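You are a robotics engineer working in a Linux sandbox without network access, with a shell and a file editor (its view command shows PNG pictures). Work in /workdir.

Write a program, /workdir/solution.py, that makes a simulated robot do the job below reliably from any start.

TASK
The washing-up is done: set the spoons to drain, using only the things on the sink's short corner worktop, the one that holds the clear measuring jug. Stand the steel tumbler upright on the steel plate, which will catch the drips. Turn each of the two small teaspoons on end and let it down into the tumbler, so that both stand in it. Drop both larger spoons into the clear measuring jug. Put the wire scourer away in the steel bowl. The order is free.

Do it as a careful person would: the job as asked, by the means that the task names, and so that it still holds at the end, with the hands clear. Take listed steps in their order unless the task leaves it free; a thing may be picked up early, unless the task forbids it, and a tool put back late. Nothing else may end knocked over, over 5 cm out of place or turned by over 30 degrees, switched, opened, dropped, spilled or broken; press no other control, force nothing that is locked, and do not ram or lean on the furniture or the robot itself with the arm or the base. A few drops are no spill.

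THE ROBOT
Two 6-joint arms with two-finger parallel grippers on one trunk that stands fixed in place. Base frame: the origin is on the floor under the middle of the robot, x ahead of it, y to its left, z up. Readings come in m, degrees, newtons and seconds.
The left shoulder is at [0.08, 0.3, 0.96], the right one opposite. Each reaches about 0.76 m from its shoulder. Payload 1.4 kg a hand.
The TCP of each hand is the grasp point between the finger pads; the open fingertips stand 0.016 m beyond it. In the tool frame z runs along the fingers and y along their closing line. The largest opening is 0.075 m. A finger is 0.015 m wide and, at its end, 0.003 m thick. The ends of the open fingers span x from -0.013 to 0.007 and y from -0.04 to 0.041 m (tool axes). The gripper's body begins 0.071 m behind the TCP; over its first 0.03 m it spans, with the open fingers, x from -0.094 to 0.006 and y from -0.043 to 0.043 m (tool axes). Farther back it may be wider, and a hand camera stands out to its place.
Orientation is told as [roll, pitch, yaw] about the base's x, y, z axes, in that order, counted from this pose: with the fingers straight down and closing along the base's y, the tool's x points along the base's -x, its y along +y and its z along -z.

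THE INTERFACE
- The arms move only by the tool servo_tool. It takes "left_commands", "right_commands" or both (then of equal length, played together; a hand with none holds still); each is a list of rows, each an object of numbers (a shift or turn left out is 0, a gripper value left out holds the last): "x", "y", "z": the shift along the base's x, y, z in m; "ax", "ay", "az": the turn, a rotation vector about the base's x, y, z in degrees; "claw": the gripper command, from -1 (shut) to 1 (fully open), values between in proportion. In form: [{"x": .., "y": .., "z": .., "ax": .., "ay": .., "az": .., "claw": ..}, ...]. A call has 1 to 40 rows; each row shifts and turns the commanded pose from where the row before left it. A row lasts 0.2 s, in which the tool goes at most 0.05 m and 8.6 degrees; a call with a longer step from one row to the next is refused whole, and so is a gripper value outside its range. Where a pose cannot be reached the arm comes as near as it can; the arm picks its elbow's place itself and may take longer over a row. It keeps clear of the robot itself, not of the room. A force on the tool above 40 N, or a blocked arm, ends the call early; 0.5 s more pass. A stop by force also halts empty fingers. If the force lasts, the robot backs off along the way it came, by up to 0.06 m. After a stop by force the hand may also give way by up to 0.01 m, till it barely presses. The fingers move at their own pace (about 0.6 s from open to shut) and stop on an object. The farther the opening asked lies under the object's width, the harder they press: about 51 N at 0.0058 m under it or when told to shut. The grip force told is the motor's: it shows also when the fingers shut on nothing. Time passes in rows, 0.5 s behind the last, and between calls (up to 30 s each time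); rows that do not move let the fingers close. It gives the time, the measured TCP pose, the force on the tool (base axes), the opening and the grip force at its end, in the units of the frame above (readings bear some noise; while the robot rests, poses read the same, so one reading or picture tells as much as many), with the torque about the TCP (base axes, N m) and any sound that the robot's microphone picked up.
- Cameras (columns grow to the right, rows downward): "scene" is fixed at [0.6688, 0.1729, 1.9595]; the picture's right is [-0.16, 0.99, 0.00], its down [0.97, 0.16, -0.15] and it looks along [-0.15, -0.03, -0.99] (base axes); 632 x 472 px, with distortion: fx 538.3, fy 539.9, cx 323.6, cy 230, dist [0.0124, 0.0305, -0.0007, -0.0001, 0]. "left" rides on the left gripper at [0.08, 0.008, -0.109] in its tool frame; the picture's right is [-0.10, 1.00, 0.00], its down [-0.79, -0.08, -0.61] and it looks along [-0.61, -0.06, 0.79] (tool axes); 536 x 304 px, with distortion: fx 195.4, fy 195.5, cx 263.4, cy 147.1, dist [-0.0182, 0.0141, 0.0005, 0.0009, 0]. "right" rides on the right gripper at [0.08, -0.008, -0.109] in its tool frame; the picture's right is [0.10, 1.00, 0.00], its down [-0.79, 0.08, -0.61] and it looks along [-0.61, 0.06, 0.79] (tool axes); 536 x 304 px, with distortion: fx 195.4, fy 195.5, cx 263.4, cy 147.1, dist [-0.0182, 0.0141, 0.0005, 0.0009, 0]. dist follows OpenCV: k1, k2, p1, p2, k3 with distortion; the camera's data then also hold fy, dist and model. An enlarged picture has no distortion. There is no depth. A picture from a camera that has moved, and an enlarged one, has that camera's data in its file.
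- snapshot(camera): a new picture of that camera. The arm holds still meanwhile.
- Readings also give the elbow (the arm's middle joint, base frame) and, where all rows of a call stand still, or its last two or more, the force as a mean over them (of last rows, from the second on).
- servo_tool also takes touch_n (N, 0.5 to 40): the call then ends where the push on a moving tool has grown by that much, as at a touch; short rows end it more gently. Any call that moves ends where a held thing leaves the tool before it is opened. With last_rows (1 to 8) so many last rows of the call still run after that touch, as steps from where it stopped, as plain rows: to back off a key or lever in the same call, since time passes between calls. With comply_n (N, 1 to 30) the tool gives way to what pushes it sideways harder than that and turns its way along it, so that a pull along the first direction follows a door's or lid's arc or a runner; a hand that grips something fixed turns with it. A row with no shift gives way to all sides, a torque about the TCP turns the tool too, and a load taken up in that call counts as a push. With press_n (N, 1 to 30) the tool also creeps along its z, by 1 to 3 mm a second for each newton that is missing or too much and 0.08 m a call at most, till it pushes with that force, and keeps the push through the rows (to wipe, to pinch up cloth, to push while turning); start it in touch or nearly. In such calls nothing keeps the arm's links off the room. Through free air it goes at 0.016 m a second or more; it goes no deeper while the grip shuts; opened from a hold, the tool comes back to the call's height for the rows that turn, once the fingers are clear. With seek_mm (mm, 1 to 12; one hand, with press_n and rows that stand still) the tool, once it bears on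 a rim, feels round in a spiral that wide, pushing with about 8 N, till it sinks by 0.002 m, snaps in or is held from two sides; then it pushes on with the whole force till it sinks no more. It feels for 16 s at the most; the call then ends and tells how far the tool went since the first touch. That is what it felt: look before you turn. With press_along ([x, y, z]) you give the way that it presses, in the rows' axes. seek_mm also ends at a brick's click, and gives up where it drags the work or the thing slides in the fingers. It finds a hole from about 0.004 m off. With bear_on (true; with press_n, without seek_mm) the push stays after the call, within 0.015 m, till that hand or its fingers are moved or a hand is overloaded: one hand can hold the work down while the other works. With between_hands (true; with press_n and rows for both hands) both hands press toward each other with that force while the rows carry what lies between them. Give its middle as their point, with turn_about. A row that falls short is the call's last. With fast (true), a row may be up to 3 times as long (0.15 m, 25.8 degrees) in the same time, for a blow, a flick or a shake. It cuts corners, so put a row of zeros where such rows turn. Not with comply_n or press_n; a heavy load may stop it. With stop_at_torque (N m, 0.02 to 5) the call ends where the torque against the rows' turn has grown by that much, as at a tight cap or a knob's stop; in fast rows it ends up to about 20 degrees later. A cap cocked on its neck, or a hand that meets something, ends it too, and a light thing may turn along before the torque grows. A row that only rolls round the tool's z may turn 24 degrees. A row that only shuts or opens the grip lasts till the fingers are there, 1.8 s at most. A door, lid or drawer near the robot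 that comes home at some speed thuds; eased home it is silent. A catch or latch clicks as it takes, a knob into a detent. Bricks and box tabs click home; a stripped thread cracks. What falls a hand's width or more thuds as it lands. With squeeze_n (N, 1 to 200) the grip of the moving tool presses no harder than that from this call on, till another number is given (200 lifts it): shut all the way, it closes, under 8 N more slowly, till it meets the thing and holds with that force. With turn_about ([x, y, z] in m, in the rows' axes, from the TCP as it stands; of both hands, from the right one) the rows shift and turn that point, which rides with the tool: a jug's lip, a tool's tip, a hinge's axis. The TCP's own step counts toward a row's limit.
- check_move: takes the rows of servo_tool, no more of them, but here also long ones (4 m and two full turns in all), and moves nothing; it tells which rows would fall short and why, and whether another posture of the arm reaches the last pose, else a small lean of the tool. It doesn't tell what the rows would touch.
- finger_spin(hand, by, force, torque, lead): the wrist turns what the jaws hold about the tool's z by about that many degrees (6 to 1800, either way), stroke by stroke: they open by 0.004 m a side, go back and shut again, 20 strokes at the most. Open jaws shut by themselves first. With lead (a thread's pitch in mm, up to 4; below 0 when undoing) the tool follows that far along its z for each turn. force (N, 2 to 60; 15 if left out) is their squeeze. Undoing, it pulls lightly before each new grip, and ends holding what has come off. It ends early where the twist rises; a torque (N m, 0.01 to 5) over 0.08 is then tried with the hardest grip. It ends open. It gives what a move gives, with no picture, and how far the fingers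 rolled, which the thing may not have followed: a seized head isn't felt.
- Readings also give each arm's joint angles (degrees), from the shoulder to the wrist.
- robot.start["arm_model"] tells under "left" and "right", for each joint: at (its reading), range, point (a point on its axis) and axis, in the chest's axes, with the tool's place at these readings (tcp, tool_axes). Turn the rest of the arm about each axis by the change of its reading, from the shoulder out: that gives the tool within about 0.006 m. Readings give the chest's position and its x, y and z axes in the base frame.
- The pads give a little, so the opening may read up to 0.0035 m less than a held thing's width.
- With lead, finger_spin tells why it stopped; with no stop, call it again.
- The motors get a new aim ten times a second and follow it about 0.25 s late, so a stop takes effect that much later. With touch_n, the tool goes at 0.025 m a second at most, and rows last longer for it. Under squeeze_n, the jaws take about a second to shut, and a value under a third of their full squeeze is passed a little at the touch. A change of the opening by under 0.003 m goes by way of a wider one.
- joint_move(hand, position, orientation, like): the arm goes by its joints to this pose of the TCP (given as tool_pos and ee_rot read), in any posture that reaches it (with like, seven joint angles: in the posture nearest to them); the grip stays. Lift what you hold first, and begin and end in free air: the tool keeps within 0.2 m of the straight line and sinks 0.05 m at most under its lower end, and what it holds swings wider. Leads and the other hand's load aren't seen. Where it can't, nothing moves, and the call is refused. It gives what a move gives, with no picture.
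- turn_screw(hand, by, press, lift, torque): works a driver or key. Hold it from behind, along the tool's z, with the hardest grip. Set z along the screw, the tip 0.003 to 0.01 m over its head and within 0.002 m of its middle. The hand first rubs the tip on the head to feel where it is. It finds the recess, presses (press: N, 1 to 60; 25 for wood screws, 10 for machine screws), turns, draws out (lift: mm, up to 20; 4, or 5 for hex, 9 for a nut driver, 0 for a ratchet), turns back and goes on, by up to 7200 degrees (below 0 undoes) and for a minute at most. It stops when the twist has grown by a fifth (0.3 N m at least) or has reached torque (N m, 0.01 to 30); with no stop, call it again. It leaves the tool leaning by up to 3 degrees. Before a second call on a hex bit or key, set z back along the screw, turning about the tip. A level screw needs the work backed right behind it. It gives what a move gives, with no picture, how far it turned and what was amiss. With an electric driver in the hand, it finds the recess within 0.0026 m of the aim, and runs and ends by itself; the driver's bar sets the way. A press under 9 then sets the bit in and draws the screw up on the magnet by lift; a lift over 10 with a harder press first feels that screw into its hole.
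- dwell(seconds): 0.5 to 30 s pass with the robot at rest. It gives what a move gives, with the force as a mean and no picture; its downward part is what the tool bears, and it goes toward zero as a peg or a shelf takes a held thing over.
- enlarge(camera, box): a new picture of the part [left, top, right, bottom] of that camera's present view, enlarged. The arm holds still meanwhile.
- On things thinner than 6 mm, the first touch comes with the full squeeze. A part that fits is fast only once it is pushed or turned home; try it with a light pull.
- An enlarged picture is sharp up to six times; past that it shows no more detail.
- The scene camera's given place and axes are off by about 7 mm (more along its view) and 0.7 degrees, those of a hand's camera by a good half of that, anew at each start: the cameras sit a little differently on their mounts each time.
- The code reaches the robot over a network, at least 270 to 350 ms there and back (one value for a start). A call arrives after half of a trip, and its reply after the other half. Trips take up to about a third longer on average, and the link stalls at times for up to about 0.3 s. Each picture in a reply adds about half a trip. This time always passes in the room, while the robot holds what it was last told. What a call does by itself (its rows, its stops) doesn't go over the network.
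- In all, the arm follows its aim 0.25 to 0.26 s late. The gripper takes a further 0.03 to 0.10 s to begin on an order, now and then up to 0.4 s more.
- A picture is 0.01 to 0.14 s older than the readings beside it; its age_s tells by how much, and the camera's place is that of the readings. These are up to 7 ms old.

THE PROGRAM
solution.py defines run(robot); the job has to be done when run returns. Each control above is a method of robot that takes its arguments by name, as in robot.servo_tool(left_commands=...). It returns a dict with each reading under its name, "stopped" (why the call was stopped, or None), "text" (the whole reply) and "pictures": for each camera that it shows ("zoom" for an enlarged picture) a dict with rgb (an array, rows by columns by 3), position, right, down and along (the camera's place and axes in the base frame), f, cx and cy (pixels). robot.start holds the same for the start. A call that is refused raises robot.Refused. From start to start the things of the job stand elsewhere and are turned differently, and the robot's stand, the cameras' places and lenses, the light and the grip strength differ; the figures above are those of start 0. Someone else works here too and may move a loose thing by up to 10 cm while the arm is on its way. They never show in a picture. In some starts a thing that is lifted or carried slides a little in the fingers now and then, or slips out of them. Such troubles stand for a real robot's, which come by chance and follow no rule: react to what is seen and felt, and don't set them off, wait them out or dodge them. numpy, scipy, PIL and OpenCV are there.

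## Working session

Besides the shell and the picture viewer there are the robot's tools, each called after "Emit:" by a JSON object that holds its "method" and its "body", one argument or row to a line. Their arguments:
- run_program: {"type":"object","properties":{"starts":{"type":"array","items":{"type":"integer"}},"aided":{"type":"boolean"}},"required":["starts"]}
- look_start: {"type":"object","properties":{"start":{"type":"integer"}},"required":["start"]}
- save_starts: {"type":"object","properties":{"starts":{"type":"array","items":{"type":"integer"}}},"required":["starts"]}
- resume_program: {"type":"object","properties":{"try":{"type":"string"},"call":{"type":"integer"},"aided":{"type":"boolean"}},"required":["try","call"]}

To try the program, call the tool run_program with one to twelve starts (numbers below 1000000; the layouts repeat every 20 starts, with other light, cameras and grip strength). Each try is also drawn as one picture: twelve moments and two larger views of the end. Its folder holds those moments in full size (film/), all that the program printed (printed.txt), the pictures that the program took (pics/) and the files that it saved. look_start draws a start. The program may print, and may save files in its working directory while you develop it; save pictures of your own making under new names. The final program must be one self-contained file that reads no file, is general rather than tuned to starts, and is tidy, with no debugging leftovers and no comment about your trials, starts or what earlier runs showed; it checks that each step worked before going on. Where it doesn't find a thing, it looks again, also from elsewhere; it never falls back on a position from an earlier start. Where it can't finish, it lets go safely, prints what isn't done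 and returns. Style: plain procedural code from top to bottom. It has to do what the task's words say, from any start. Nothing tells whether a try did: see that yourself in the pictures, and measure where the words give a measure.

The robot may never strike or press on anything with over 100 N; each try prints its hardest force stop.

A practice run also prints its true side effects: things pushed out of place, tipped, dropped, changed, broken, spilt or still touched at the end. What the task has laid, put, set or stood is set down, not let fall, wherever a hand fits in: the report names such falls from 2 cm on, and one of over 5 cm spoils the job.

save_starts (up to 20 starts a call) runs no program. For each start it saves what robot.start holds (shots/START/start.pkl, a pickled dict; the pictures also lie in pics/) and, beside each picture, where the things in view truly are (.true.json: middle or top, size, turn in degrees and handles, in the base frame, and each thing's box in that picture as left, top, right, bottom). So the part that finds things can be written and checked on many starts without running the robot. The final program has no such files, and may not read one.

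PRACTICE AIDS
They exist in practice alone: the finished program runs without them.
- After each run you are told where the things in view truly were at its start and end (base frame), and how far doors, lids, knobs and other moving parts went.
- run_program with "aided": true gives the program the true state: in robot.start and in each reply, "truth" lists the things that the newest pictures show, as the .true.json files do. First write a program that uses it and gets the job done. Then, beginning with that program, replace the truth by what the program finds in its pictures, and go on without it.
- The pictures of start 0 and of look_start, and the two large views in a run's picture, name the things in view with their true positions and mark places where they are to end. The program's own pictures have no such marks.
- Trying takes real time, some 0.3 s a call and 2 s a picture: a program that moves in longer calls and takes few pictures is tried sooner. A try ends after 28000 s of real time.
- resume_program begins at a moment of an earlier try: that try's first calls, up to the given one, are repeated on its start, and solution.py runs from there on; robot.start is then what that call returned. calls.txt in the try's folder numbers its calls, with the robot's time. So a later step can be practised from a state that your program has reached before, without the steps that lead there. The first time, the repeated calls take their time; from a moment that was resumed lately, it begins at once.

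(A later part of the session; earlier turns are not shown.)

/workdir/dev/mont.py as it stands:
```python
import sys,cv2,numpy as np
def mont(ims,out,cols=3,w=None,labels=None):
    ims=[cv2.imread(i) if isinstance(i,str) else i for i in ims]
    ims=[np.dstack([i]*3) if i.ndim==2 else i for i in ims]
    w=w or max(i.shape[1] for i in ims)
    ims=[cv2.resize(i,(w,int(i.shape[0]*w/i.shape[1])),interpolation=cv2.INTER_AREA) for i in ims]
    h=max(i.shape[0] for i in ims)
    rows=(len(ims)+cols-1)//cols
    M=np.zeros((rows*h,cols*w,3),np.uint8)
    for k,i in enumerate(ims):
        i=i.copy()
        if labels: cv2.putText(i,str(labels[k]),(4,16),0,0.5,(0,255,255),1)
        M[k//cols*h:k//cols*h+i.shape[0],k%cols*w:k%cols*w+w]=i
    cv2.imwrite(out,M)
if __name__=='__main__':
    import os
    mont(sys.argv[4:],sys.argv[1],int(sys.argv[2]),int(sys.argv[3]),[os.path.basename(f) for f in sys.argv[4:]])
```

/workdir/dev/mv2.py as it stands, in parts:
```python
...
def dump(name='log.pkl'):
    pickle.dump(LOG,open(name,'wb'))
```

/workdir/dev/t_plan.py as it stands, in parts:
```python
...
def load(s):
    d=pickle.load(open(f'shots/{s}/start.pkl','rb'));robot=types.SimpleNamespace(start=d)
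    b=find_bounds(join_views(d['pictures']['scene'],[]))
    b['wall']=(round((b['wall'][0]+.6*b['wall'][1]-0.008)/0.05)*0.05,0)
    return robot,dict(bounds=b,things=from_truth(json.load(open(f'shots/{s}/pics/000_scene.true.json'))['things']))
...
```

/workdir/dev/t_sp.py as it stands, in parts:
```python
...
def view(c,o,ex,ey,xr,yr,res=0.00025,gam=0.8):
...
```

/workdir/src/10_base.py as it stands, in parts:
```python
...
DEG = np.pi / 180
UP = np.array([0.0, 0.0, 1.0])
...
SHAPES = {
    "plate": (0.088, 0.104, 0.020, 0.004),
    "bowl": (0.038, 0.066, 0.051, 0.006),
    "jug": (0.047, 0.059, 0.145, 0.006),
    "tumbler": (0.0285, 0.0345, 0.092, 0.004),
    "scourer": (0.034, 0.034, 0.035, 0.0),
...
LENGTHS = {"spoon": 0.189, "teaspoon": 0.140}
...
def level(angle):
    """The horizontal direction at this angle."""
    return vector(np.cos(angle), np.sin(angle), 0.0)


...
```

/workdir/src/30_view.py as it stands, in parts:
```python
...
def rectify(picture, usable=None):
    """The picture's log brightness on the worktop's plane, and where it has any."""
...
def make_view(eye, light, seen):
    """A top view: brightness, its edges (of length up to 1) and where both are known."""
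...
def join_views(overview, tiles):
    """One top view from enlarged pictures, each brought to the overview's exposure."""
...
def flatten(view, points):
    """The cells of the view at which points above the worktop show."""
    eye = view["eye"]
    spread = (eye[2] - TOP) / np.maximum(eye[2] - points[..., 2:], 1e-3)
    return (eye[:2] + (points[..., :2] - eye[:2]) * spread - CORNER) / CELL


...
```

Emit:
{"method": "run_program", "body": {
  "starts": [0,2,3,4,5,6,7,8],
  "aided": true
}}

```text
start 0: the program ran to its end; ended at 389 s after 192 calls; force stops 0; side effects: steel scourer was let fall 2 cm into its place; picture: runs/009_start0/film.png
truly, at the start (base frame, m): steel tumbler middle [0.545, 0.384, 0.866], turned -83.0 degrees; steel dinner plate middle [0.734, 0.397, 0.83], turned -172.0 degrees; teaspoon middle [0.445, 0.408, 0.827], turned 94.0 degrees; tumbler top [0.545, 0.384, 0.824], turned -83.0 degrees; teaspoon middle [0.449, 0.261, 0.827], turned -177.0 degrees; spoon middle [0.45, 0.198, 0.829], turned -8.0 degrees; measuring jug middle [0.691, 0.126, 0.892], turned 176.0 degrees; spoon middle [0.407, 0.055, 0.829], turned 173.0 degrees; steel scourer middle [0.36, -0.06, 0.837], turned -156.0 degrees; used steel bowl middle [0.694, -0.066, 0.845], turned 65.0 degrees; sink unit cupboard door middle [0.374, 0.218, 0.47], turned to 0.0 degrees (shut 0.0, open 94.0)
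truly, at the end (base frame, m): steel tumbler middle [0.741, 0.397, 0.87], turned -87.0 degrees; steel dinner plate middle [0.734, 0.397, 0.83], turned -172.0 degrees; teaspoon middle [0.753, 0.393, 0.89], turned -176.0 degrees; tumbler top [0.741, 0.397, 0.828], turned -87.0 degrees; teaspoon middle [0.761, 0.399, 0.893], turned -168.0 degrees; spoon middle [0.72, 0.133, 0.904], turned -15.0 degrees; measuring jug middle [0.692, 0.126, 0.892], turned 177.0 degrees; spoon middle [0.708, 0.111, 0.905], turned 149.0 degrees; steel scourer middle [0.703, -0.061, 0.841], turned -174.0 degrees; used steel bowl middle [0.694, -0.066, 0.845], turned 65.0 degrees
truly, parts that move: sink unit cupboard door turns from 0 (shut) to 94 (open) degrees: 0 at the start, 0 to 0 on the way, 0 at the end; tap spout turns from 0 (shut) to 60 (open) degrees: 0 at the start, 0 to 0 on the way, 0 at the end; tap lever turns from 0 (shut) to 40 (open) degrees: 0 at the start, 0 to 0 on the way, 0 at the end

start 2: the program ran to its end; ended at 304 s after 151 calls; force stops 0; side effects: none; picture: runs/009_start2/film.png
truly, at the start (base frame, m): steel tumbler middle [0.431, 0.386, 0.866], turned 33.0 degrees; steel dinner plate middle [0.65, 0.346, 0.83], turned 94.0 degrees; teaspoon middle [0.416, 0.306, 0.827], turned -2.0 degrees; teaspoon middle [0.452, 0.243, 0.827], turned 7.0 degrees; spoon middle [0.478, 0.18, 0.829], turned 0.0 degrees; measuring jug middle [0.79, 0.102, 0.892], turned 86.0 degrees; spoon middle [0.458, 0.017, 0.829], turned -99.0 degrees; steel scourer middle [0.369, -0.032, 0.837], turned 94.0 degrees; used steel bowl middle [0.586, -0.008, 0.845], turned -178.0 degrees; sink unit cupboard door middle [0.374, 0.218, 0.47],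 turned to 0.0 degrees (shut 0.0, open 94.0)
truly, at the end (base frame, m): steel tumbler middle [0.661, 0.329, 0.87], turned 17.0 degrees; steel dinner plate middle [0.65, 0.346, 0.83], turned 94.0 degrees; teaspoon middle [0.41, 0.305, 0.827], turned -4.0 degrees; tumbler top [0.661, 0.329, 0.828], turned 17.0 degrees; teaspoon middle [0.634, 0.37, 0.829], turned 29.0 degrees; spoon middle [0.489, 0.239, 0.83], turned 4.0 degrees; measuring jug middle [0.79, 0.102, 0.892], turned 86.0 degrees; spoon middle [0.793, 0.087, 0.905], turned -18.0 degrees; steel scourer middle [0.594, -0.013, 0.841], turned 107.0 degrees; used steel bowl middle [0.586, -0.008, 0.845], turned -178.0 degrees
truly, parts that move: sink unit cupboard door turns from 0 (shut) to 94 (open) degrees: 0 at the start, 0 to 0 on the way, 0 at the end

start 3: the program ran to its end; ended at 288 s after 140 calls; force stops 0; side effects: steel scourer was let fall 2 cm into its place; picture: runs/009_start3/film.png
truly, at the start (base frame, m): steel tumbler middle [0.415, 0.553, 0.866], turned -120.0 degrees; steel dinner plate middle [0.783, 0.495, 0.83], turned -146.0 degrees; teaspoon middle [0.468, 0.394, 0.827], turned 166.0 degrees; tumbler top [0.415, 0.553, 0.824], turned -120.0 degrees; teaspoon middle [0.45, 0.33, 0.827], turned 0.0 degrees; spoon middle [0.435, 0.273, 0.829], turned 179.0 degrees; measuring jug middle [0.773, 0.188, 0.892], turned 67.0 degrees; spoon middle [0.392, 0.176, 0.829], turned 158.0 degrees; steel scourer middle [0.415, 0.027, 0.837], turned 45.0 degrees; used steel bowl middle [0.589, 0.036, 0.845], turned -171.0 degrees; sink unit cupboard door middle [0.374, 0.318, 0.47], turned to 0.0 degrees (shut 0.0, open 94.0); tap spout middle [0.797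, -0.31, 1.092], turned to 0.0 degrees (shut 0.0, open 60.0)
truly, at the end (base frame, m): steel tumbler middle [0.415, 0.553, 0.866], turned -120.0 degrees; steel dinner plate middle [0.783, 0.495, 0.83], turned -146.0 degrees; teaspoon middle [0.56, 0.346, 0.827], turned 164.0 degrees; teaspoon middle [0.45, 0.332, 0.827], turned -1.0 degrees; spoon middle [0.789, 0.17, 0.909], turned 171.0 degrees; measuring jug middle [0.773, 0.188, 0.892], turned 67.0 degrees; spoon middle [0.78, 0.166, 0.907], turned 163.0 degrees; steel scourer middle [0.596, 0.029, 0.841], turned 53.0 degrees; used steel bowl middle [0.589, 0.036, 0.845], turned -171.0 degrees
truly, parts that move: sink unit cupboard door turns from 0 (shut) to 94 (open) degrees: 0 at the start, 0 to 0 on the way, 0 at the end; tap spout turns from 0 (shut) to 60 (open) degrees: 0 at the start, 0 to 0 on the way, 0 at the end

start 4: the program ran to its end; ended at 326 s after 156 calls; force stops 0; side effects: steel scourer was let fall 2 cm into its place; picture: runs/009_start4/film.png
truly, at the start (base frame, m): steel tumbler middle [0.447, 0.447, 0.866], turned -175.0 degrees; steel dinner plate middle [0.78, 0.361, 0.83], turned -145.0 degrees; teaspoon middle [0.546, 0.384, 0.827], turned -96.0 degrees; tumbler top [0.447, 0.447, 0.824], turned -175.0 degrees; teaspoon middle [0.412, 0.306, 0.827], turned -158.0 degrees; spoon middle [0.49, 0.213, 0.829], turned 171.0 degrees; measuring jug middle [0.753, 0.135, 0.892], turned 6.0 degrees; spoon middle [0.471, 0.085, 0.829], turned 161.0 degrees; steel scourer middle [0.362, -0.064, 0.837], turned -40.0 degrees; used steel bowl middle [0.696, -0.063, 0.845], turned 172.0 degrees; sink unit cupboard door middle [0.374, 0.218,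 0.47], turned to 0.0 degrees (shut 0.0, open 94.0)
truly, at the end (base frame, m): steel tumbler middle [0.447, 0.447, 0.866], turned -175.0 degrees; steel dinner plate middle [0.78, 0.361, 0.83], turned -145.0 degrees; teaspoon middle [0.491, 0.033, 0.827], turned -57.0 degrees; teaspoon middle [0.513, 0.059, 0.828], turned 156.0 degrees; spoon middle [0.765, 0.129, 0.911], turned 163.0 degrees; measuring jug middle [0.753, 0.135, 0.892], turned 6.0 degrees; spoon middle [0.472, 0.089, 0.829], turned 162.0 degrees; steel scourer middle [0.707, -0.053, 0.845], turned -55.0 degrees; used steel bowl middle [0.696, -0.063, 0.845], turned 172.0 degrees
truly, parts that move: sink unit cupboard door turns from 0 (shut) to 94 (open) degrees: 0 at the start, 0 to 0 on the way, 0 at the end; tap spout turns from 0 (shut) to 60 (open) degrees: 0 at the start, 0 to 0 on the way, 0 at the end

start 5: the program ran to its end; ended at 345 s after 173 calls; force stops 0; side effects: steel scourer was let fall 3 cm into its place; picture: runs/009_start5/film.png
truly, at the start (base frame, m): steel tumbler middle [0.419, 0.483, 0.866], turned -106.0 degrees; steel dinner plate middle [0.608, 0.414, 0.83], turned 13.0 degrees; teaspoon middle [0.326, 0.418, 0.827], turned 72.0 degrees; tumbler top [0.419, 0.483, 0.824], turned -106.0 degrees; teaspoon middle [0.373, 0.288, 0.827], turned -5.0 degrees; spoon middle [0.47, 0.175, 0.829], turned -164.0 degrees; measuring jug middle [0.748, 0.197, 0.892], turned 12.0 degrees; spoon middle [0.368, 0.087, 0.829], turned 3.0 degrees; steel scourer middle [0.497, -0.048, 0.837], turned 75.0 degrees; used steel bowl middle [0.663, -0.017, 0.845], turned 35.0 degrees; tap spout middle [0.747, -0.36, 1.092], turned to 0.0 degrees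 (shut 0.0, open 60.0); tap lever middle [0.825, -0.42, 0.892], turned to 0.0 degrees (shut 0.0, open 40.0)
truly, at the end (base frame, m): steel tumbler middle [0.608, 0.413, 0.87], turned -122.0 degrees; steel dinner plate middle [0.608, 0.414, 0.83], turned 13.0 degrees; teaspoon middle [0.613, 0.417, 0.891], turned 13.0 degrees; tumbler top [0.608, 0.413, 0.828], turned -122.0 degrees; teaspoon middle [0.628, 0.417, 0.893], turned 11.0 degrees; spoon middle [0.756, 0.191, 0.909], turned 178.0 degrees; measuring jug middle [0.748, 0.197, 0.892], turned 12.0 degrees; spoon middle [0.735, 0.185, 0.905], turned -18.0 degrees; steel scourer middle [0.672, -0.022, 0.841], turned 85.0 degrees; used steel bowl middle [0.663, -0.017, 0.845], turned 35.0 degrees
truly, parts that move: tap spout turns from 0 (shut) to 60 (open) degrees: 0 at the start, 0 to 0 on the way, 0 at the end; tap lever turns from 0 (shut) to 40 (open) degrees: 0 at the start, 0 to 0 on the way, 0 at the end

start 6: the program ran to its end; ended at 411 s after 198 calls; force stops 0; side effects: steel scourer was let fall 2 cm into its place; picture: runs/009_start6/film.png
truly, at the start (base frame, m): steel tumbler middle [0.508, 0.461, 0.866], turned 15.0 degrees; steel dinner plate middle [0.783, 0.393, 0.83], turned 91.0 degrees; teaspoon middle [0.404, 0.411, 0.827], turned 86.0 degrees; tumbler top [0.508, 0.461, 0.824], turned 15.0 degrees; teaspoon middle [0.491, 0.304, 0.827], turned 61.0 degrees; spoon middle [0.478, 0.18, 0.829], turned 0.0 degrees; measuring jug middle [0.705, 0.14, 0.892], turned 0.0 degrees; spoon middle [0.432, 0.066, 0.829], turned 5.0 degrees; steel scourer middle [0.365, -0.119, 0.837], turned -23.0 degrees; used steel bowl middle [0.712, -0.063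, 0.845], turned 20.0 degrees; sink unit cupboard door middle [0.374, 0.218, 0.47], turned to 0.0 degrees (shut 0.0, open 94.0)
truly, at the end (base frame, m): steel tumbler middle [0.747, 0.387, 0.87], turned -67.0 degrees; steel dinner plate middle [0.783, 0.393, 0.83], turned 91.0 degrees; teaspoon middle [0.762, 0.382, 0.892], turned 176.0 degrees; tumbler top [0.747, 0.387, 0.828], turned -67.0 degrees; teaspoon middle [0.765, 0.395, 0.895], turned -9.0 degrees; spoon middle [0.703, 0.131, 0.905], turned -26.0 degrees; measuring jug middle [0.714, 0.135, 0.892], turned 3.0 degrees; spoon middle [0.704, 0.138, 0.906], turned -29.0 degrees; steel scourer middle [0.715, -0.058, 0.841], turned -33.0 degrees; used steel bowl middle [0.712, -0.063, 0.845], turned 20.0 degrees
truly, parts that move: sink unit cupboard door turns from 0 (shut) to 94 (open) degrees: 0 at the start, 0 to 0 on the way, 0 at the end; tap spout turns from 0 (shut) to 60 (open) degrees: 0 at the start, 0 to 0 on the way, 0 at the end; tap lever turns from 0 (shut) to 40 (open) degrees: 0 at the start, 0 to 0 on the way, 0 at the end

start 7: the program ran to its end; ended at 336 s after 165 calls; force stops 0; side effects: none; picture: runs/009_start7/film.png
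truly, at the start (base frame, m): steel tumbler middle [0.346, 0.47, 0.866], turned 42.0 degrees; steel dinner plate middle [0.626, 0.425, 0.83], turned -2.0 degrees; teaspoon middle [0.346, 0.373, 0.827], turned -4.0 degrees; tumbler top [0.346, 0.47, 0.824], turned 42.0 degrees; teaspoon middle [0.4, 0.28, 0.827], turned 0.0 degrees; spoon middle [0.428, 0.23, 0.829], turned 0.0 degrees; measuring jug middle [0.797, 0.186, 0.892], turned 16.0 degrees; spoon middle [0.352, 0.119, 0.829], turned 36.0 degrees; steel scourer middle [0.397, -0.01, 0.837], turned 5.0 degrees; used steel bowl middle [0.629, 0.0, 0.845], turned -104.0 degrees; tap spout middle [0.747, -0.36, 1.092], turned to 0.0 degrees (shut 0.0, open 60.0); tap lever middle [0.825, -0.42, 0.892], turned to 0.0 degrees (shut 0.0, open 40.0)
truly, at the end (base frame, m): steel tumbler middle [0.626, 0.427, 0.87], turned 26.0 degrees; steel dinner plate middle [0.626, 0.425, 0.83], turned -2.0 degrees; teaspoon middle [0.643, 0.432, 0.895], turned 1.0 degrees; tumbler top [0.626, 0.427, 0.828], turned 26.0 degrees; teaspoon middle [0.635, 0.422, 0.89], turned -1.0 degrees; spoon middle [0.788, 0.183, 0.905], turned -19.0 degrees; measuring jug middle [0.797, 0.186, 0.892], turned 16.0 degrees; spoon middle [0.783, 0.176, 0.906], turned -7.0 degrees; steel scourer middle [0.637, -0.005, 0.841], turned 20.0 degrees; used steel bowl middle [0.629, 0.0, 0.845], turned -104.0 degrees
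truly, parts that move: tap spout turns from 0 (shut) to 60 (open) degrees: 0 at the start, 0 to 0 on the way, 0 at the end; tap lever turns from 0 (shut) to 40 (open) degrees: 0 at the start, 0 to 0 on the way, 0 at the end

start 8: the program ran to its end; ended at 374 s after 178 calls; force stops 0; side effects: none; picture: runs/009_start8/film.png
truly, at the start (base frame, m): steel tumbler middle [0.363, 0.417, 0.866], turned 83.0 degrees; steel dinner plate middle [0.803, 0.389, 0.83], turned -40.0 degrees; teaspoon middle [0.503, 0.349, 0.827], turned 47.0 degrees; tumbler top [0.363, 0.417, 0.824], turned 83.0 degrees; teaspoon middle [0.45, 0.23, 0.827], turned 0.0 degrees; spoon middle [0.478, 0.18, 0.829], turned 0.0 degrees; measuring jug middle [0.705, 0.14, 0.892], turned 0.0 degrees; spoon middle [0.395, 0.071, 0.829], turned 169.0 degrees; steel scourer middle [0.389, -0.092, 0.837], turned -170.0 degrees; used steel bowl middle [0.709, -0.004, 0.845], turned -175.0 degrees; sink unit cupboard door middle [0.374, 0.218, 0.47], turned to 0.0 degrees (shut 0.0, open 94.0)
truly, at the end (base frame, m): steel tumbler middle [0.773, 0.384, 0.87], turned 39.0 degrees; steel dinner plate middle [0.803, 0.389, 0.83], turned -40.0 degrees; teaspoon middle [0.78, 0.391, 0.89], turned 23.0 degrees; tumbler top [0.773, 0.384, 0.828], turned 39.0 degrees; teaspoon middle [0.791, 0.383, 0.896], turned 19.0 degrees; spoon middle [0.709, 0.149, 0.906], turned -36.0 degrees; measuring jug middle [0.712, 0.141, 0.892], turned -4.0 degrees; spoon middle [0.706, 0.135, 0.913], turned 169.0 degrees; steel scourer middle [0.717, 0.003, 0.841], turned -177.0 degrees; used steel bowl middle [0.709, -0.004, 0.845], turned -175.0 degrees
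truly, parts that move: sink unit cupboard door turns from 0 (shut) to 94 (open) degrees: 0 at the start, 0 to 0 on the way, 0 at the end; tap spout turns from 0 (shut) to 60 (open) degrees: 0 at the start, 0 to 0 on the way, 0 at the end
```

```bash
cd /workdir; for s in 0 2 3 4 5 6 7 8; do echo "== $s"; grep -v -E '^  (approach|lower|lifted|open|down|entry|closed|above)|^errors|^\[' runs/009_start$s/out.txt | cut -c1-260; done
```

```text
== 0
scourer right cost 1.0/6.5 beta 60 end -1 lever 0.019 False 37.5s
tumbler left cost 0.0/0.0 beta 25 end -1 lever 0.073 False 0.1s
spoon left cost 2.1/2.4 beta -10 end -1 lever 0.160 False 4.3s
MOVED spoon [ 715.  123. 1084.] tilt 77 from [439. 200. 863.] hand 0.105 n 91 t 199.6
MOVED spoon [ 713.  120. 1033.] tilt 78 from [ 715.  123. 1084.] hand 0.107 n 97 t 206.9
MOVED spoon [703. 123. 962.] tilt 78 from [ 713.  120. 1033.] hand 0.104 n 98 t 210.9
MOVED spoon [701. 124. 929.] tilt 78 from [703. 123. 962.] hand 0.104 n 99 t 212.9
MOVED spoon [716. 130. 903.] tilt 55 from [701. 124. 929.] hand 0.133 n 101 t 215.0
spoon left cost 0.8/2.0 beta 0 end 1 lever 0.133 False 4.7s
MOVED spoon [708. 111. 905.] tilt 64 from [716. 130. 903.] hand 0.102 n 127 t 270.7
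teaspoon left cost 1.1/1.7 beta 0 end 1 lever 0.098 False 3.2s
teaspoon left cost 1.1/1.7 beta 0 end 1 lever 0.098 False 1.3s
== 2
scourer left cost 0.0/3.4 beta 80 end -1 lever 0.021 False 3.2s
tumbler left cost 0.0/0.0 beta 30 end -1 lever 0.053 False 0.2s
spoon left cost 0.6/1.1 beta -10 end -1 lever 0.160 False 1.7s
MOVED spoon [470. 223. 830.] tilt 177 from [478. 180. 829.] hand 0.17 n 78 t 158.3
STOP 78 stopped in row 11 (left hand): the held thing left the tool; the commanded pose is now the measured one | clock: 158.3
left_tool_pos: [0.5873, 0.1638, 0.9379]
left_ee_rot: [-3.1, -29.0, -2.5]
left_ft_force: [6.9, -2.6, 1.6]
left_ft_torque: [0.02, 0.08, -0.03]
left_gripper_width: 0.0001
left_gripper_force: 38.9
left_joint angles: [14.4, 47.8, 0.0, 48.8, 54.4, 92.7, 10.5]
left_elbow: [0.2682, 0.2426, 1.13
FAIL the left arm stopped: stopped in row 11 (left hand): the held thing left the tool; the commanded pose is now the measured one
spoon left cost 0.9/1.2 beta -20 end -1 lever 0.164 False 2.1s
MOVED spoon [793.  87. 905.] tilt 54 from [781.  90. 928.] hand 0.108 n 102 t 211.2
teaspoon left cost 1.3/1.6 beta -10 end -1 lever 0.119 False 3.1s
MOVED spoon [489. 239. 830.] tilt 177 from [470. 223. 830.] hand 0.032 n 117 t 241.1
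MOVED tumbler [656. 332. 870.] tilt 0 from [648. 344. 876.] hand 0.134 n 124 t 256.4
MOVED teaspoon [634. 370. 829.] tilt 155 from [651. 360. 919.] hand 0.158 n 127 t 260.6
teaspoon left cost 0.5/0.8 beta 0 end -1 lever 0.115 False 3.6s
STOP 140 stopped in row 8 (left hand): the held thing left the tool; the commanded pose is now the measured one | clock: 289.4
left_tool_pos: [0.4469, 0.3026, 0.8713]
left_ee_rot: [0.3, -2.5, -3.0]
left_ft_force: [-0.1, 0.6, 0.0]
left_ft_torque: [0.04, -0.03, 0.04]
left_gripper_width: 0.0001
left_gripper_force: 41.2
left_joint angles: [0.0, 36.1, 0.0, 81.5, 60.0, 90.2, -3.0]
left_elbow: [0.2365, 0.2999, 1.1735]
FAIL the left arm stopped: stopped in row 8 (left hand): the held thing left the tool; the commanded pose is now the measured one
== 3
scourer left cost 0.0/2.8 beta 80 end -1 lever 0.021 False 3.6s
tumbler left cost 0.9/1.9 beta 20 end -1 lever 0.074 False 0.5s
FAIL the fingers did not close on the tumbler
spoon left cost 3.5/7.9 beta -20 end 1 lever 0.127 False 6.3s
spoon left cost 0.7/2.2 beta -10 end 1 lever 0.137 False 3.6s
teaspoon left cost 1.6/13.4 beta -20 end 1 lever 0.065 False 0.6s
== 4
scourer right cost 1.0/6.5 beta 60 end -1 lever 0.019 False 35.4s
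tumbler left cost 0.1/0.3 beta 20 end -1 lever 0.074 False 0.2s
FAIL the fingers did not close on the tumbler
spoon left cost 0.9/2.2 beta -10 end 1 lever 0.137 False 3.2s
teaspoon left cost 1.2/1.4 beta 0 end -1 lever 0.116 False 2.6s
MOVED teaspoon [490.  32. 827.] tilt 0 from [455.  80. 900.] hand 0.123 n 122 t 265.5
teaspoon left cost 1.1/1.7 beta 0 end 1 lever 0.098 False 3.7s
MOVED teaspoon [513.  59. 828.] tilt 31 from [490.  32. 827.] hand 0.113 n 148 t 314.4
== 5
scourer left cost 0.0/5.6 beta 60 end -1 lever 0.019 False 1.6s
tumbler left cost 0.0/0.0 beta 25 end -1 lever 0.073 False 0.3s
spoon left cost 0.7/2.0 beta -10 end 1 lever 0.137 False 3.7s
spoon left cost 0.6/0.8 beta -10 end -1 lever 0.160 False 3.5s
teaspoon left cost 0.5/0.8 beta 0 end -1 lever 0.115 False 4.4s
teaspoon left cost 1.8/6.3 beta -30 end -1 lever 0.121 False 3.1s
== 6
scourer right cost 1.0/7.3 beta 50 end -1 lever 0.019 False 32.2s
tumbler left cost 3.5/4.8 beta 30 end -1 lever 0.073 False 0.2s
spoon left cost 2.4/3.9 beta -30 end -1 lever 0.161 False 5.0s
MOVED spoon [692. 136. 905.] tilt 55 from [675. 147. 930.] hand 0.108 n 105 t 233.7
spoon left cost 1.0/1.1 beta -10 end -1 lever 0.160 False 3.3s
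teaspoon left cost 0.6/0.9 beta -10 end -1 lever 0.119 False 3.5s
teaspoon left cost 1.7/2.3 beta 10 end 1 lever 0.096 False 1.2s
== 7
scourer left cost 0.0/3.9 beta 70 end -1 lever 0.020 False 1.7s
tumbler left cost 0.0/0.0 beta 35 end -1 lever 0.053 False 0.1s
spoon left cost 0.6/0.8 beta -10 end -1 lever 0.160 False 2.7s
MOVED spoon [786. 177. 905.] tilt 55 from [766. 183. 927.] hand 0.107 n 91 t 184.3
spoon left cost 0.6/0.9 beta -10 end -1 lever 0.160 False 4.3s
teaspoon left cost 0.5/0.8 beta 0 end -1 lever 0.115 False 3.0s
teaspoon left cost 0.5/0.8 beta 0 end -1 lever 0.115 False 3.1s
== 8
scourer right cost 1.0/8.3 beta 50 end -1 lever 0.019 False 34.4s
tumbler left cost 0.6/1.6 beta 20 end -1 lever 0.074 False 0.2s
spoon left cost 2.6/4.0 beta -30 end -1 lever 0.161 False 4.1s
spoon left cost 0.7/2.2 beta -10 end 1 lever 0.137 False 7.3s
teaspoon left cost 0.6/0.9 beta -10 end -1 lever 0.119 False 3.0s
teaspoon left cost 0.9/1.4 beta -20 end -1 lever 0.123 False 2.1s
```

```bash
cd /workdir; grep -v -E '^left_|^  approach' runs/009_start2/out.txt | cut -c1-220 | sed -n '1,2p;22,70p'; for s in 3 4; do echo == $s; head -2 runs/009_start$s/out.txt | cut -c1-420; grep -A8 '^tumbler' runs/009_start$s/out.txt| cut -c1-200; done
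```

```text
[('plate', array([650.8, 333.9]), 0.9), ('bowl', array([583.7, -16.8]), 0.74), ('jug', array([786.9,  78.5]), 0.69), ('scourer', array([364.8, -38.4]), 0.54), ('tumbler', array([434.6, 377.3]), 0.61), ('teaspoon', array(
errors 6 [-0.21  0.27 -0.43  2.45 -0.23 -0.82  0.14] [ 1.8 -0.1 -5.6] [ 9.2 -5.4 -6.2]
  open  w 0.0748 F [0.3, 0.8, 1.5] n 64 t 130.7
spoon left cost 0.6/1.1 beta -10 end -1 lever 0.160 False 1.7s
  above seen True 0.64 [4.9 0.8 0. ] -1.12 w 0.0748 F [-10.4, 2.9, -3.9] n 69 t 140.2
  closed err [-0.6 -0.   0.4] [ 0.06  0.09 -0.08] truth-in-hand [64.9  8.4 -0.2] tilt 1 yaw -1.0 z [0.82, 0.838] w 0.0386 F [5.1, -1.8, 3.7] n 76 t 152.2
  lifted  w 0.0386 F [10.2, -2.2, -1.1] n 77 t 155.3
MOVED spoon [470. 223. 830.] tilt 177 from [478. 180. 829.] hand 0.17 n 78 t 158.3
STOP 78 stopped in row 11 (left hand): the held thing left the tool; the commanded pose is now the measured one | clock: 158.3
FAIL the left arm stopped: stopped in row 11 (left hand): the held thing left the tool; the commanded pose is now the measured one
spoon left cost 0.9/1.2 beta -20 end -1 lever 0.164 False 2.1s
  above seen True 0.61 [-1.5 -5.2  0. ] 0.0 w 0.0748 F [-3.8, 3.7, 0.0] n 84 t 171.3
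  closed err [-0.2  1.5 -1.6] [0.24 0.12 0.02] truth-in-hand [ 73.1   0.5 -15. ] tilt 0 yaw -99.0 z [0.82, 0.838] w 0.0381 F [-4.0, 4.4, 1.1] n 91 t 183.8
  lifted  w 0.0381 F [4.3, -3.2, -0.5] n 92 t 187.0
  entry err [-0.   1.2  1. ] [-0.17 -0.1  -0.06] truth-in-hand [ 63.9   7.9 -13.5] tilt 87 yaw -16.0 z [0.993, 1.183] w 0.0381 F [8.0, -2.5, 0.3] n 97 t 198.2
  lower err [  2.5  -0.9 -11.3] [0.2  0.94 0.2 ] w 0.0381 F [9.0, -2.4, 0.3] n 98 t 202.7
  lower err [-2.2  0.3 19.7] [-0.6  -1.74 -0.08] w 0.0381 F [0.0, -0.5, 0.9] n 99 t 206.2
  lower err [-0.8 -0.  -0. ] [-0.08 -0.   -0.13] w 0.0381 F [-6.6, 2.4, 1.7] n 100 t 208.9
  down err [-0.8 -0.  -0. ] [-0.08 -0.   -0.13] w 0.0381 F [-6.6, 2.4, 1.7] n 101 t 208.9
MOVED spoon [793.  87. 905.] tilt 54 from [781.  90. 928.] hand 0.108 n 102 t 211.2
  open  w 0.0712 F [-4.7, 2.2, 1.0] n 102 t 211.2
teaspoon left cost 1.3/1.6 beta -10 end -1 lever 0.119 False 3.1s
  above seen True 0.74 [1.5 3.4 0. ] 0.38 w 0.075 F [1.7, 0.5, 1.4] n 107 t 223.7
MOVED spoon [489. 239. 830.] tilt 177 from [470. 223. 830.] hand 0.032 n 117 t 241.1
  closed err [13.5  2.3  5.3] [ 0.94 -3.29  0.15] truth-in-hand [ 51.1  24.4 -14.2] tilt 69 yaw -5.0 z [0.812, 0.879] w 0.0045 F [-1.1, 0.3, 9.1] n 118 t 241.1
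  lifted  w 0.0045 F [9.3, -1.8, -1.9] n 119 t 244.2
  entry err [-1.2 -2.7  2.9] [-0.24  0.23 -0.06] truth-in-hand [ 47.5  25.4 -12.5] tilt 68 yaw -19.0 z [0.962, 1.096] w 0.0045 F [-2.4, -0.3, 0.8] n 122 t 250.3
  lower err [  2.7  -0.3 -11.4] [-0.07  1.14  0.14] w 0.0045 F [1.4, -0.6, 2.6] n 123 t 254.2
MOVED tumbler [656. 332. 870.] tilt 0 from [648. 344. 876.] hand 0.134 n 124 t 256.4
  lower err [-0.9  0.2  0.7] [-0.06 -0.17  0.03] w 0.0045 F [0.5, -0.9, 2.6] n 124 t 256.4
  lower err [ 0.2  0.2 -0.5] [0.04 0.13 0.03] w 0.0045 F [-0.1, -1.1, 1.1] n 125 t 258.1
  down err [ 0.2  0.2 -0.5] [0.04 0.13 0.03] w 0.0045 F [-0.1, -1.1, 1.1] n 126 t 258.1
MOVED teaspoon [634. 370. 829.] tilt 155 from [651. 360. 919.] hand 0.158 n 127 t 260.6
  open  w 0.0614 F [-1.9, -0.1, 1.5] n 127 t 260.6
teaspoon left cost 0.5/0.8 beta 0 end -1 lever 0.115 False 3.6s
  above seen True 0.80 [2.6 0.  0. ] -1.13 w 0.0751 F [-3.2, -0.6, -0.2] n 132 t 273.3
  closed err [-1.2 -0.4  0.2] [-0.09 -0.03 -0.15] truth-in-hand [43.8 10.2  9.6] tilt 0 yaw -3.0 z [0.82, 0.834] w 0.0276 F [-4.0, -0.1, 2.4] n 139 t 285.6
STOP 140 stopped in row 8 (left hand): the held thing left the tool; the commanded pose is now the measured one | clock: 289.4
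FAIL the left arm stopped: stopped in row 8 (left hand): the held thing left the tool; the commanded pose is now the measured one
== 3
[('plate', array([783.5, 491. ]), 0.69), ('bowl', array([590. ,  28.4]), 0.56), ('jug', array([770.3, 170.6]), 0.63), ('scourer', array([417. ,  19.8]), 0.51), ('tumbler', array([524.2, 328.3]), 0.41), ('teaspoon', array([467.5, 390.1]), 0.72), ('spoon', array([429.8, 267.6]), 0.68), ('spoon', array([395.6, 169. ]), 0.59)]
errors 6 [ 0.16  0.71 -1.05 -0.    0.32 -3.81  0.31] [ 2.7 -0.4 -6.1] [-2.7 -4.3 -3.7]
tumbler left cost 0.9/1.9 beta 20 end -1 lever 0.074 False 0.5s
  above seen False  w 0.0748 F [-0.5, 0.7, 2.7] n 52 t 110.8
  approach err [-0.5 -0.6  2.4] [ 0.24 -0.05  0.24] w 0.0748 F [2.3, 0.4, -1.7] n 54 t 115.4
  approach err [0.5 0.8 1.8] [-0.02 -0.41  0.28] w 0.0748 F [1.8, 1.2, -1.6] n 56 t 118.5
  approach err [ 0.5 -0.1 -0.2] [-0.05 -0.1  -0.21] w 0.0748 F [-7.0, 0.1, 1.5] n 57 t 120.6
  approach err [1.  0.5 0. ] [-0.08  0.2  -0.19] w 0.0748 F [-6.0, -0.1, 1.9] n 58 t 122.1
  closed err [ 1.1  0.6 -0.3] [0.04 0.29 0.19] truth-in-hand [ 60.4 230.7 -83.7] tilt 0 yaw -120.0 z [0.82, 0.912] w 0.0002 F [-3.1, -0.2, 1.3] n 60 t 124.1
FAIL the fingers did not close on the tumbler
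spoon left cost 3.5/7.9 beta -20 end 1 lever 0.127 False 6.3s
== 4
[('plate', array([776.9, 348.3]), 0.8), ('bowl', array([692.2, -73.8]), 0.55), ('jug', array([736.7, 121.7]), 0.58), ('scourer', array([350.9, -77.6]), 0.53), ('tumbler', array([435.1,  74.8]), 0.42), ('teaspoon', array([541.4, 373.6]), 0.84), ('teaspoon', array([403.6, 294.6]), 0.73), ('spoon', array([480.5, 201.7]), 0.7)]
errors 6 [ 0.06  0.41  0.7  -2.99 -0.79  2.07  0.61] [ 1.1  0.5 -1.5] [-15.1 -10.5   8.6]
tumbler left cost 0.1/0.3 beta 20 end -1 lever 0.074 False 0.2s
  above seen False  w 0.075 F [-0.6, -1.3, 3.5] n 56 t 140.9
  approach err [-1.7  1.1 -2. ] [0.23 0.06 0.24] w 0.075 F [-2.5, 3.8, 2.2] n 57 t 143.6
  approach err [ 0.1 -0.2 -0.3] [ 0.18  0.2  -0.04] w 0.075 F [-2.2, 2.0, 1.5] n 58 t 145.0
  approach err [ 1.7 -0.1  0.5] [ 0.08 -0.09  0.05] w 0.075 F [-4.8, 1.9, 1.5] n 59 t 146.7
  approach err [-0.7  0.2 -0.1] [-0.15 -0.08 -0.41] w 0.075 F [-2.7, 0.7, 0.9] n 60 t 148.0
  closed err [-0.1 -0.8  0.4] [-0.13 -0.21 -0.42] truth-in-hand [  89.9  324.6 -167.4] tilt 0 yaw -175.0 z [0.82, 0.912] w 0.0004 F [-2.6, 1.9, 1.3] n 62 t 149.8
FAIL the fingers did not close on the tumbler
spoon left cost 0.9/2.2 beta -10 end 1 lever 0.137 False 3.2s
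```

```bash
cd /workdir; python3 - <<'E'
import sys,pickle;sys.path.insert(0,'dev')
from mont import mont
import numpy as np
ims=[];lab=[]
for s in (3,4):
    L=pickle.load(open(f'runs/009_start{s}/log.pkl','rb'))
    sc=[(i,r) for i,(n,kw,r) in enumerate(L) if n!='start' and 'scene' in r.get('pictures',{})]
    cl=[(i,r) for i,(n,kw,r) in enumerate(L) if n=='closed']
    for i,r in (sc[0],cl[1]):
        ims.append(np.uint8(255*(r['pictures']['scene']['rgb'][100:,150:,::-1]/255.)**0.7));lab.append(f'{s} {i}')
mont(ims,'view/a.png',2,600,lab)
E
```

```text
(no output)
```

View /workdir/view/a.png

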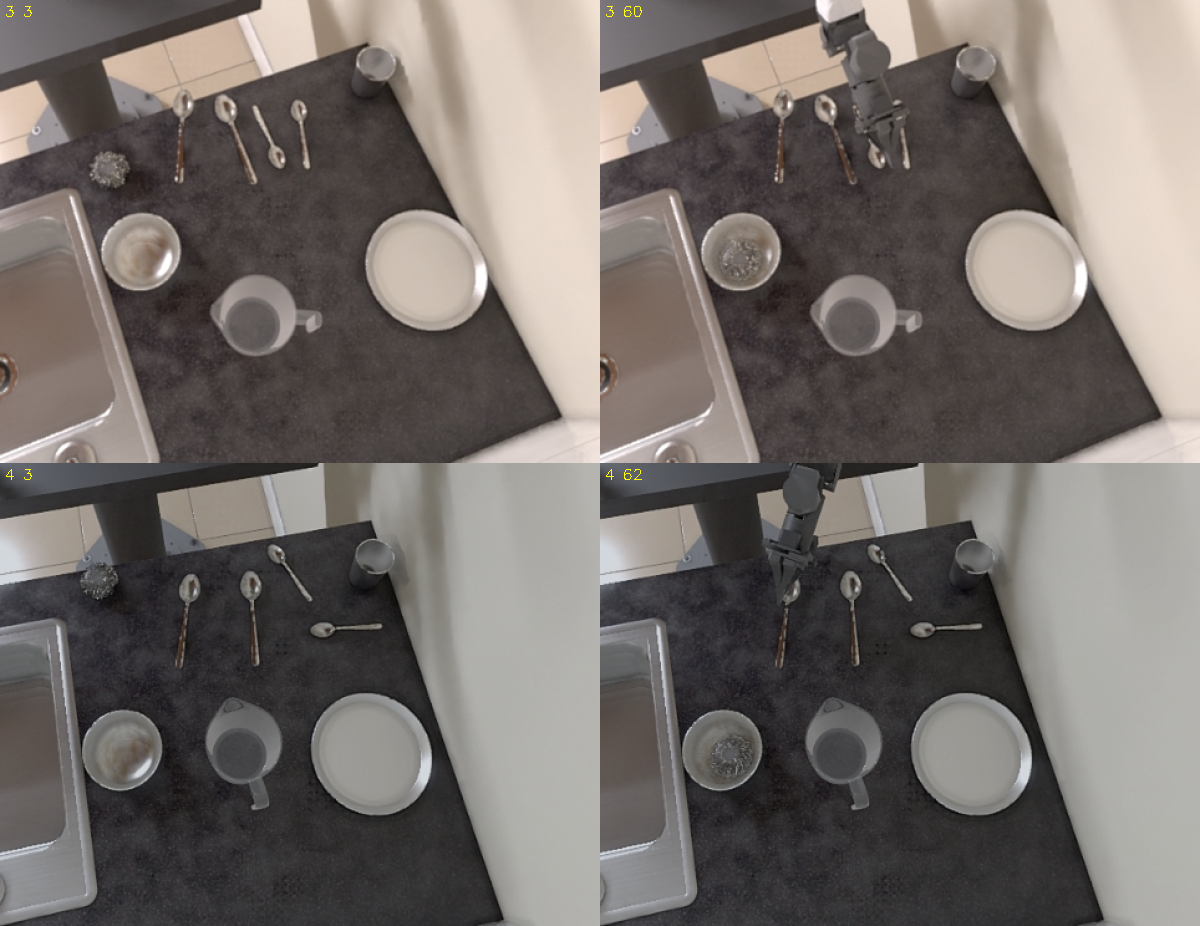

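```bash
cd /workdir; mkdir -p dev/data; cat > dev/mkdata.py <<'E'
import sys,pickle,glob,os
for f in sorted(glob.glob('src/[13]*.py')): exec(open(f).read())
for f in sorted(glob.glob('runs/*/log.pkl')):
    name=f.split('/')[1]
    if name<'005' or glob.glob(f'dev/data/{name}_*'): continue
    L=pickle.load(open(f,'rb'))
    if len(L[0])==2: L=[('enlarge' if t=='tile' else 'x',{'camera':'scene'},r) for t,r in L]
    for i,(n,kw,r) in enumerate(L):
        if n!='start' and 'scene' in (r.get('pictures') or {}):
            t=[]
            for m,k,s in L[i+1:]:
                if m!='enlarge' or k['camera']!='scene': break
                t.append(s['pictures']['zoom'])
            if len(t)>=4:
                v=join_views(r['pictures']['scene'],t)
                pickle.dump(dict(eye=v['eye'],light=v['light'].astype(np.float16),seen=np.packbits(rectify(r['pictures']['scene'])[1]),truth=r.get('truth')),open(f'dev/data/{name}_{i:03d}.pkl','wb'))
E
cat > dev/data.py <<'E'
import sys,pickle,glob,os,time; sys.path.insert(0,'/workdir/dev')
for f in sorted(glob.glob('/workdir/src/*.py')): exec(open(f).read())
from mont import mont
np.set_printoptions(precision=3,suppress=True,linewidth=170)
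def load(f):
    d=pickle.load(open(f,'rb'));l=d['light'].astype(np.float32)
    return make_view(d['eye'],l,np.unpackbits(d['seen'])[:l.size].reshape(l.shape)>0),d['truth']
def truth_things(tr):
    th=[]
    for u in tr or []:
        k=u['name'].split()[-1]
        if 'centre' in u and (k in SHAPES or k in LENGTHS):
            p=np.array(u['centre'][:2])-(0.0155*level(u['yaw']*DEG)[:2] if k=='jug' else 0)
            th.append(dict(kind=k,at=np.r_[p,u['foot_top_z'][0]],yaw=u['yaw']*DEG,tilt=u['tilt'],score=1))
    return th
def crop(view,p,h=80,s=2):
    c=flatten(view,p).astype(int);im=np.pad(view['light'],200,mode='edge')[c[0]+200-h:c[0]+200+h,c[1]+200-h:c[1]+200+h]
    return cv2.resize(np.uint8(np.clip((im-3.0)/2.6,0,1)*255),None,fx=s,fy=s,interpolation=cv2.INTER_CUBIC)
E
python3 dev/mkdata.py; ls dev/data; python3 - <<'E'
exec(open('dev/data.py').read())
ims=[];lab=[]
for f in sorted(glob.glob('dev/data/009*'))[1::2]:
    v,tr=load(f);th=truth_things(tr)
    for k,h in (('tumbler',.09),('jug',.12),('bowl',.04)):
        t=[t for t in th if t['kind']==k][0];ims.append(crop(v,t['at']+h*UP,95));lab.append(f[13:19])
mont(ims,'view/a.png',6,250,lab)
E
```

```text
005_start20_004.pkl
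005_start23_004.pkl
005_start27_004.pkl
005_start33_004.pkl
006_start40_004.pkl
007_start41_004.pkl
007_start42_004.pkl
008_start1_003.pkl
008_start1_154.pkl
009_start0_003.pkl
009_start0_186.pkl
009_start2_003.pkl
009_start2_145.pkl
009_start3_003.pkl
009_start3_134.pkl
009_start4_003.pkl
009_start4_152.pkl
009_start5_003.pkl
009_start5_167.pkl
009_start6_003.pkl
009_start6_189.pkl
009_start7_003.pkl
009_start7_161.pkl
009_start8_003.pkl
009_start8_172.pkl
```

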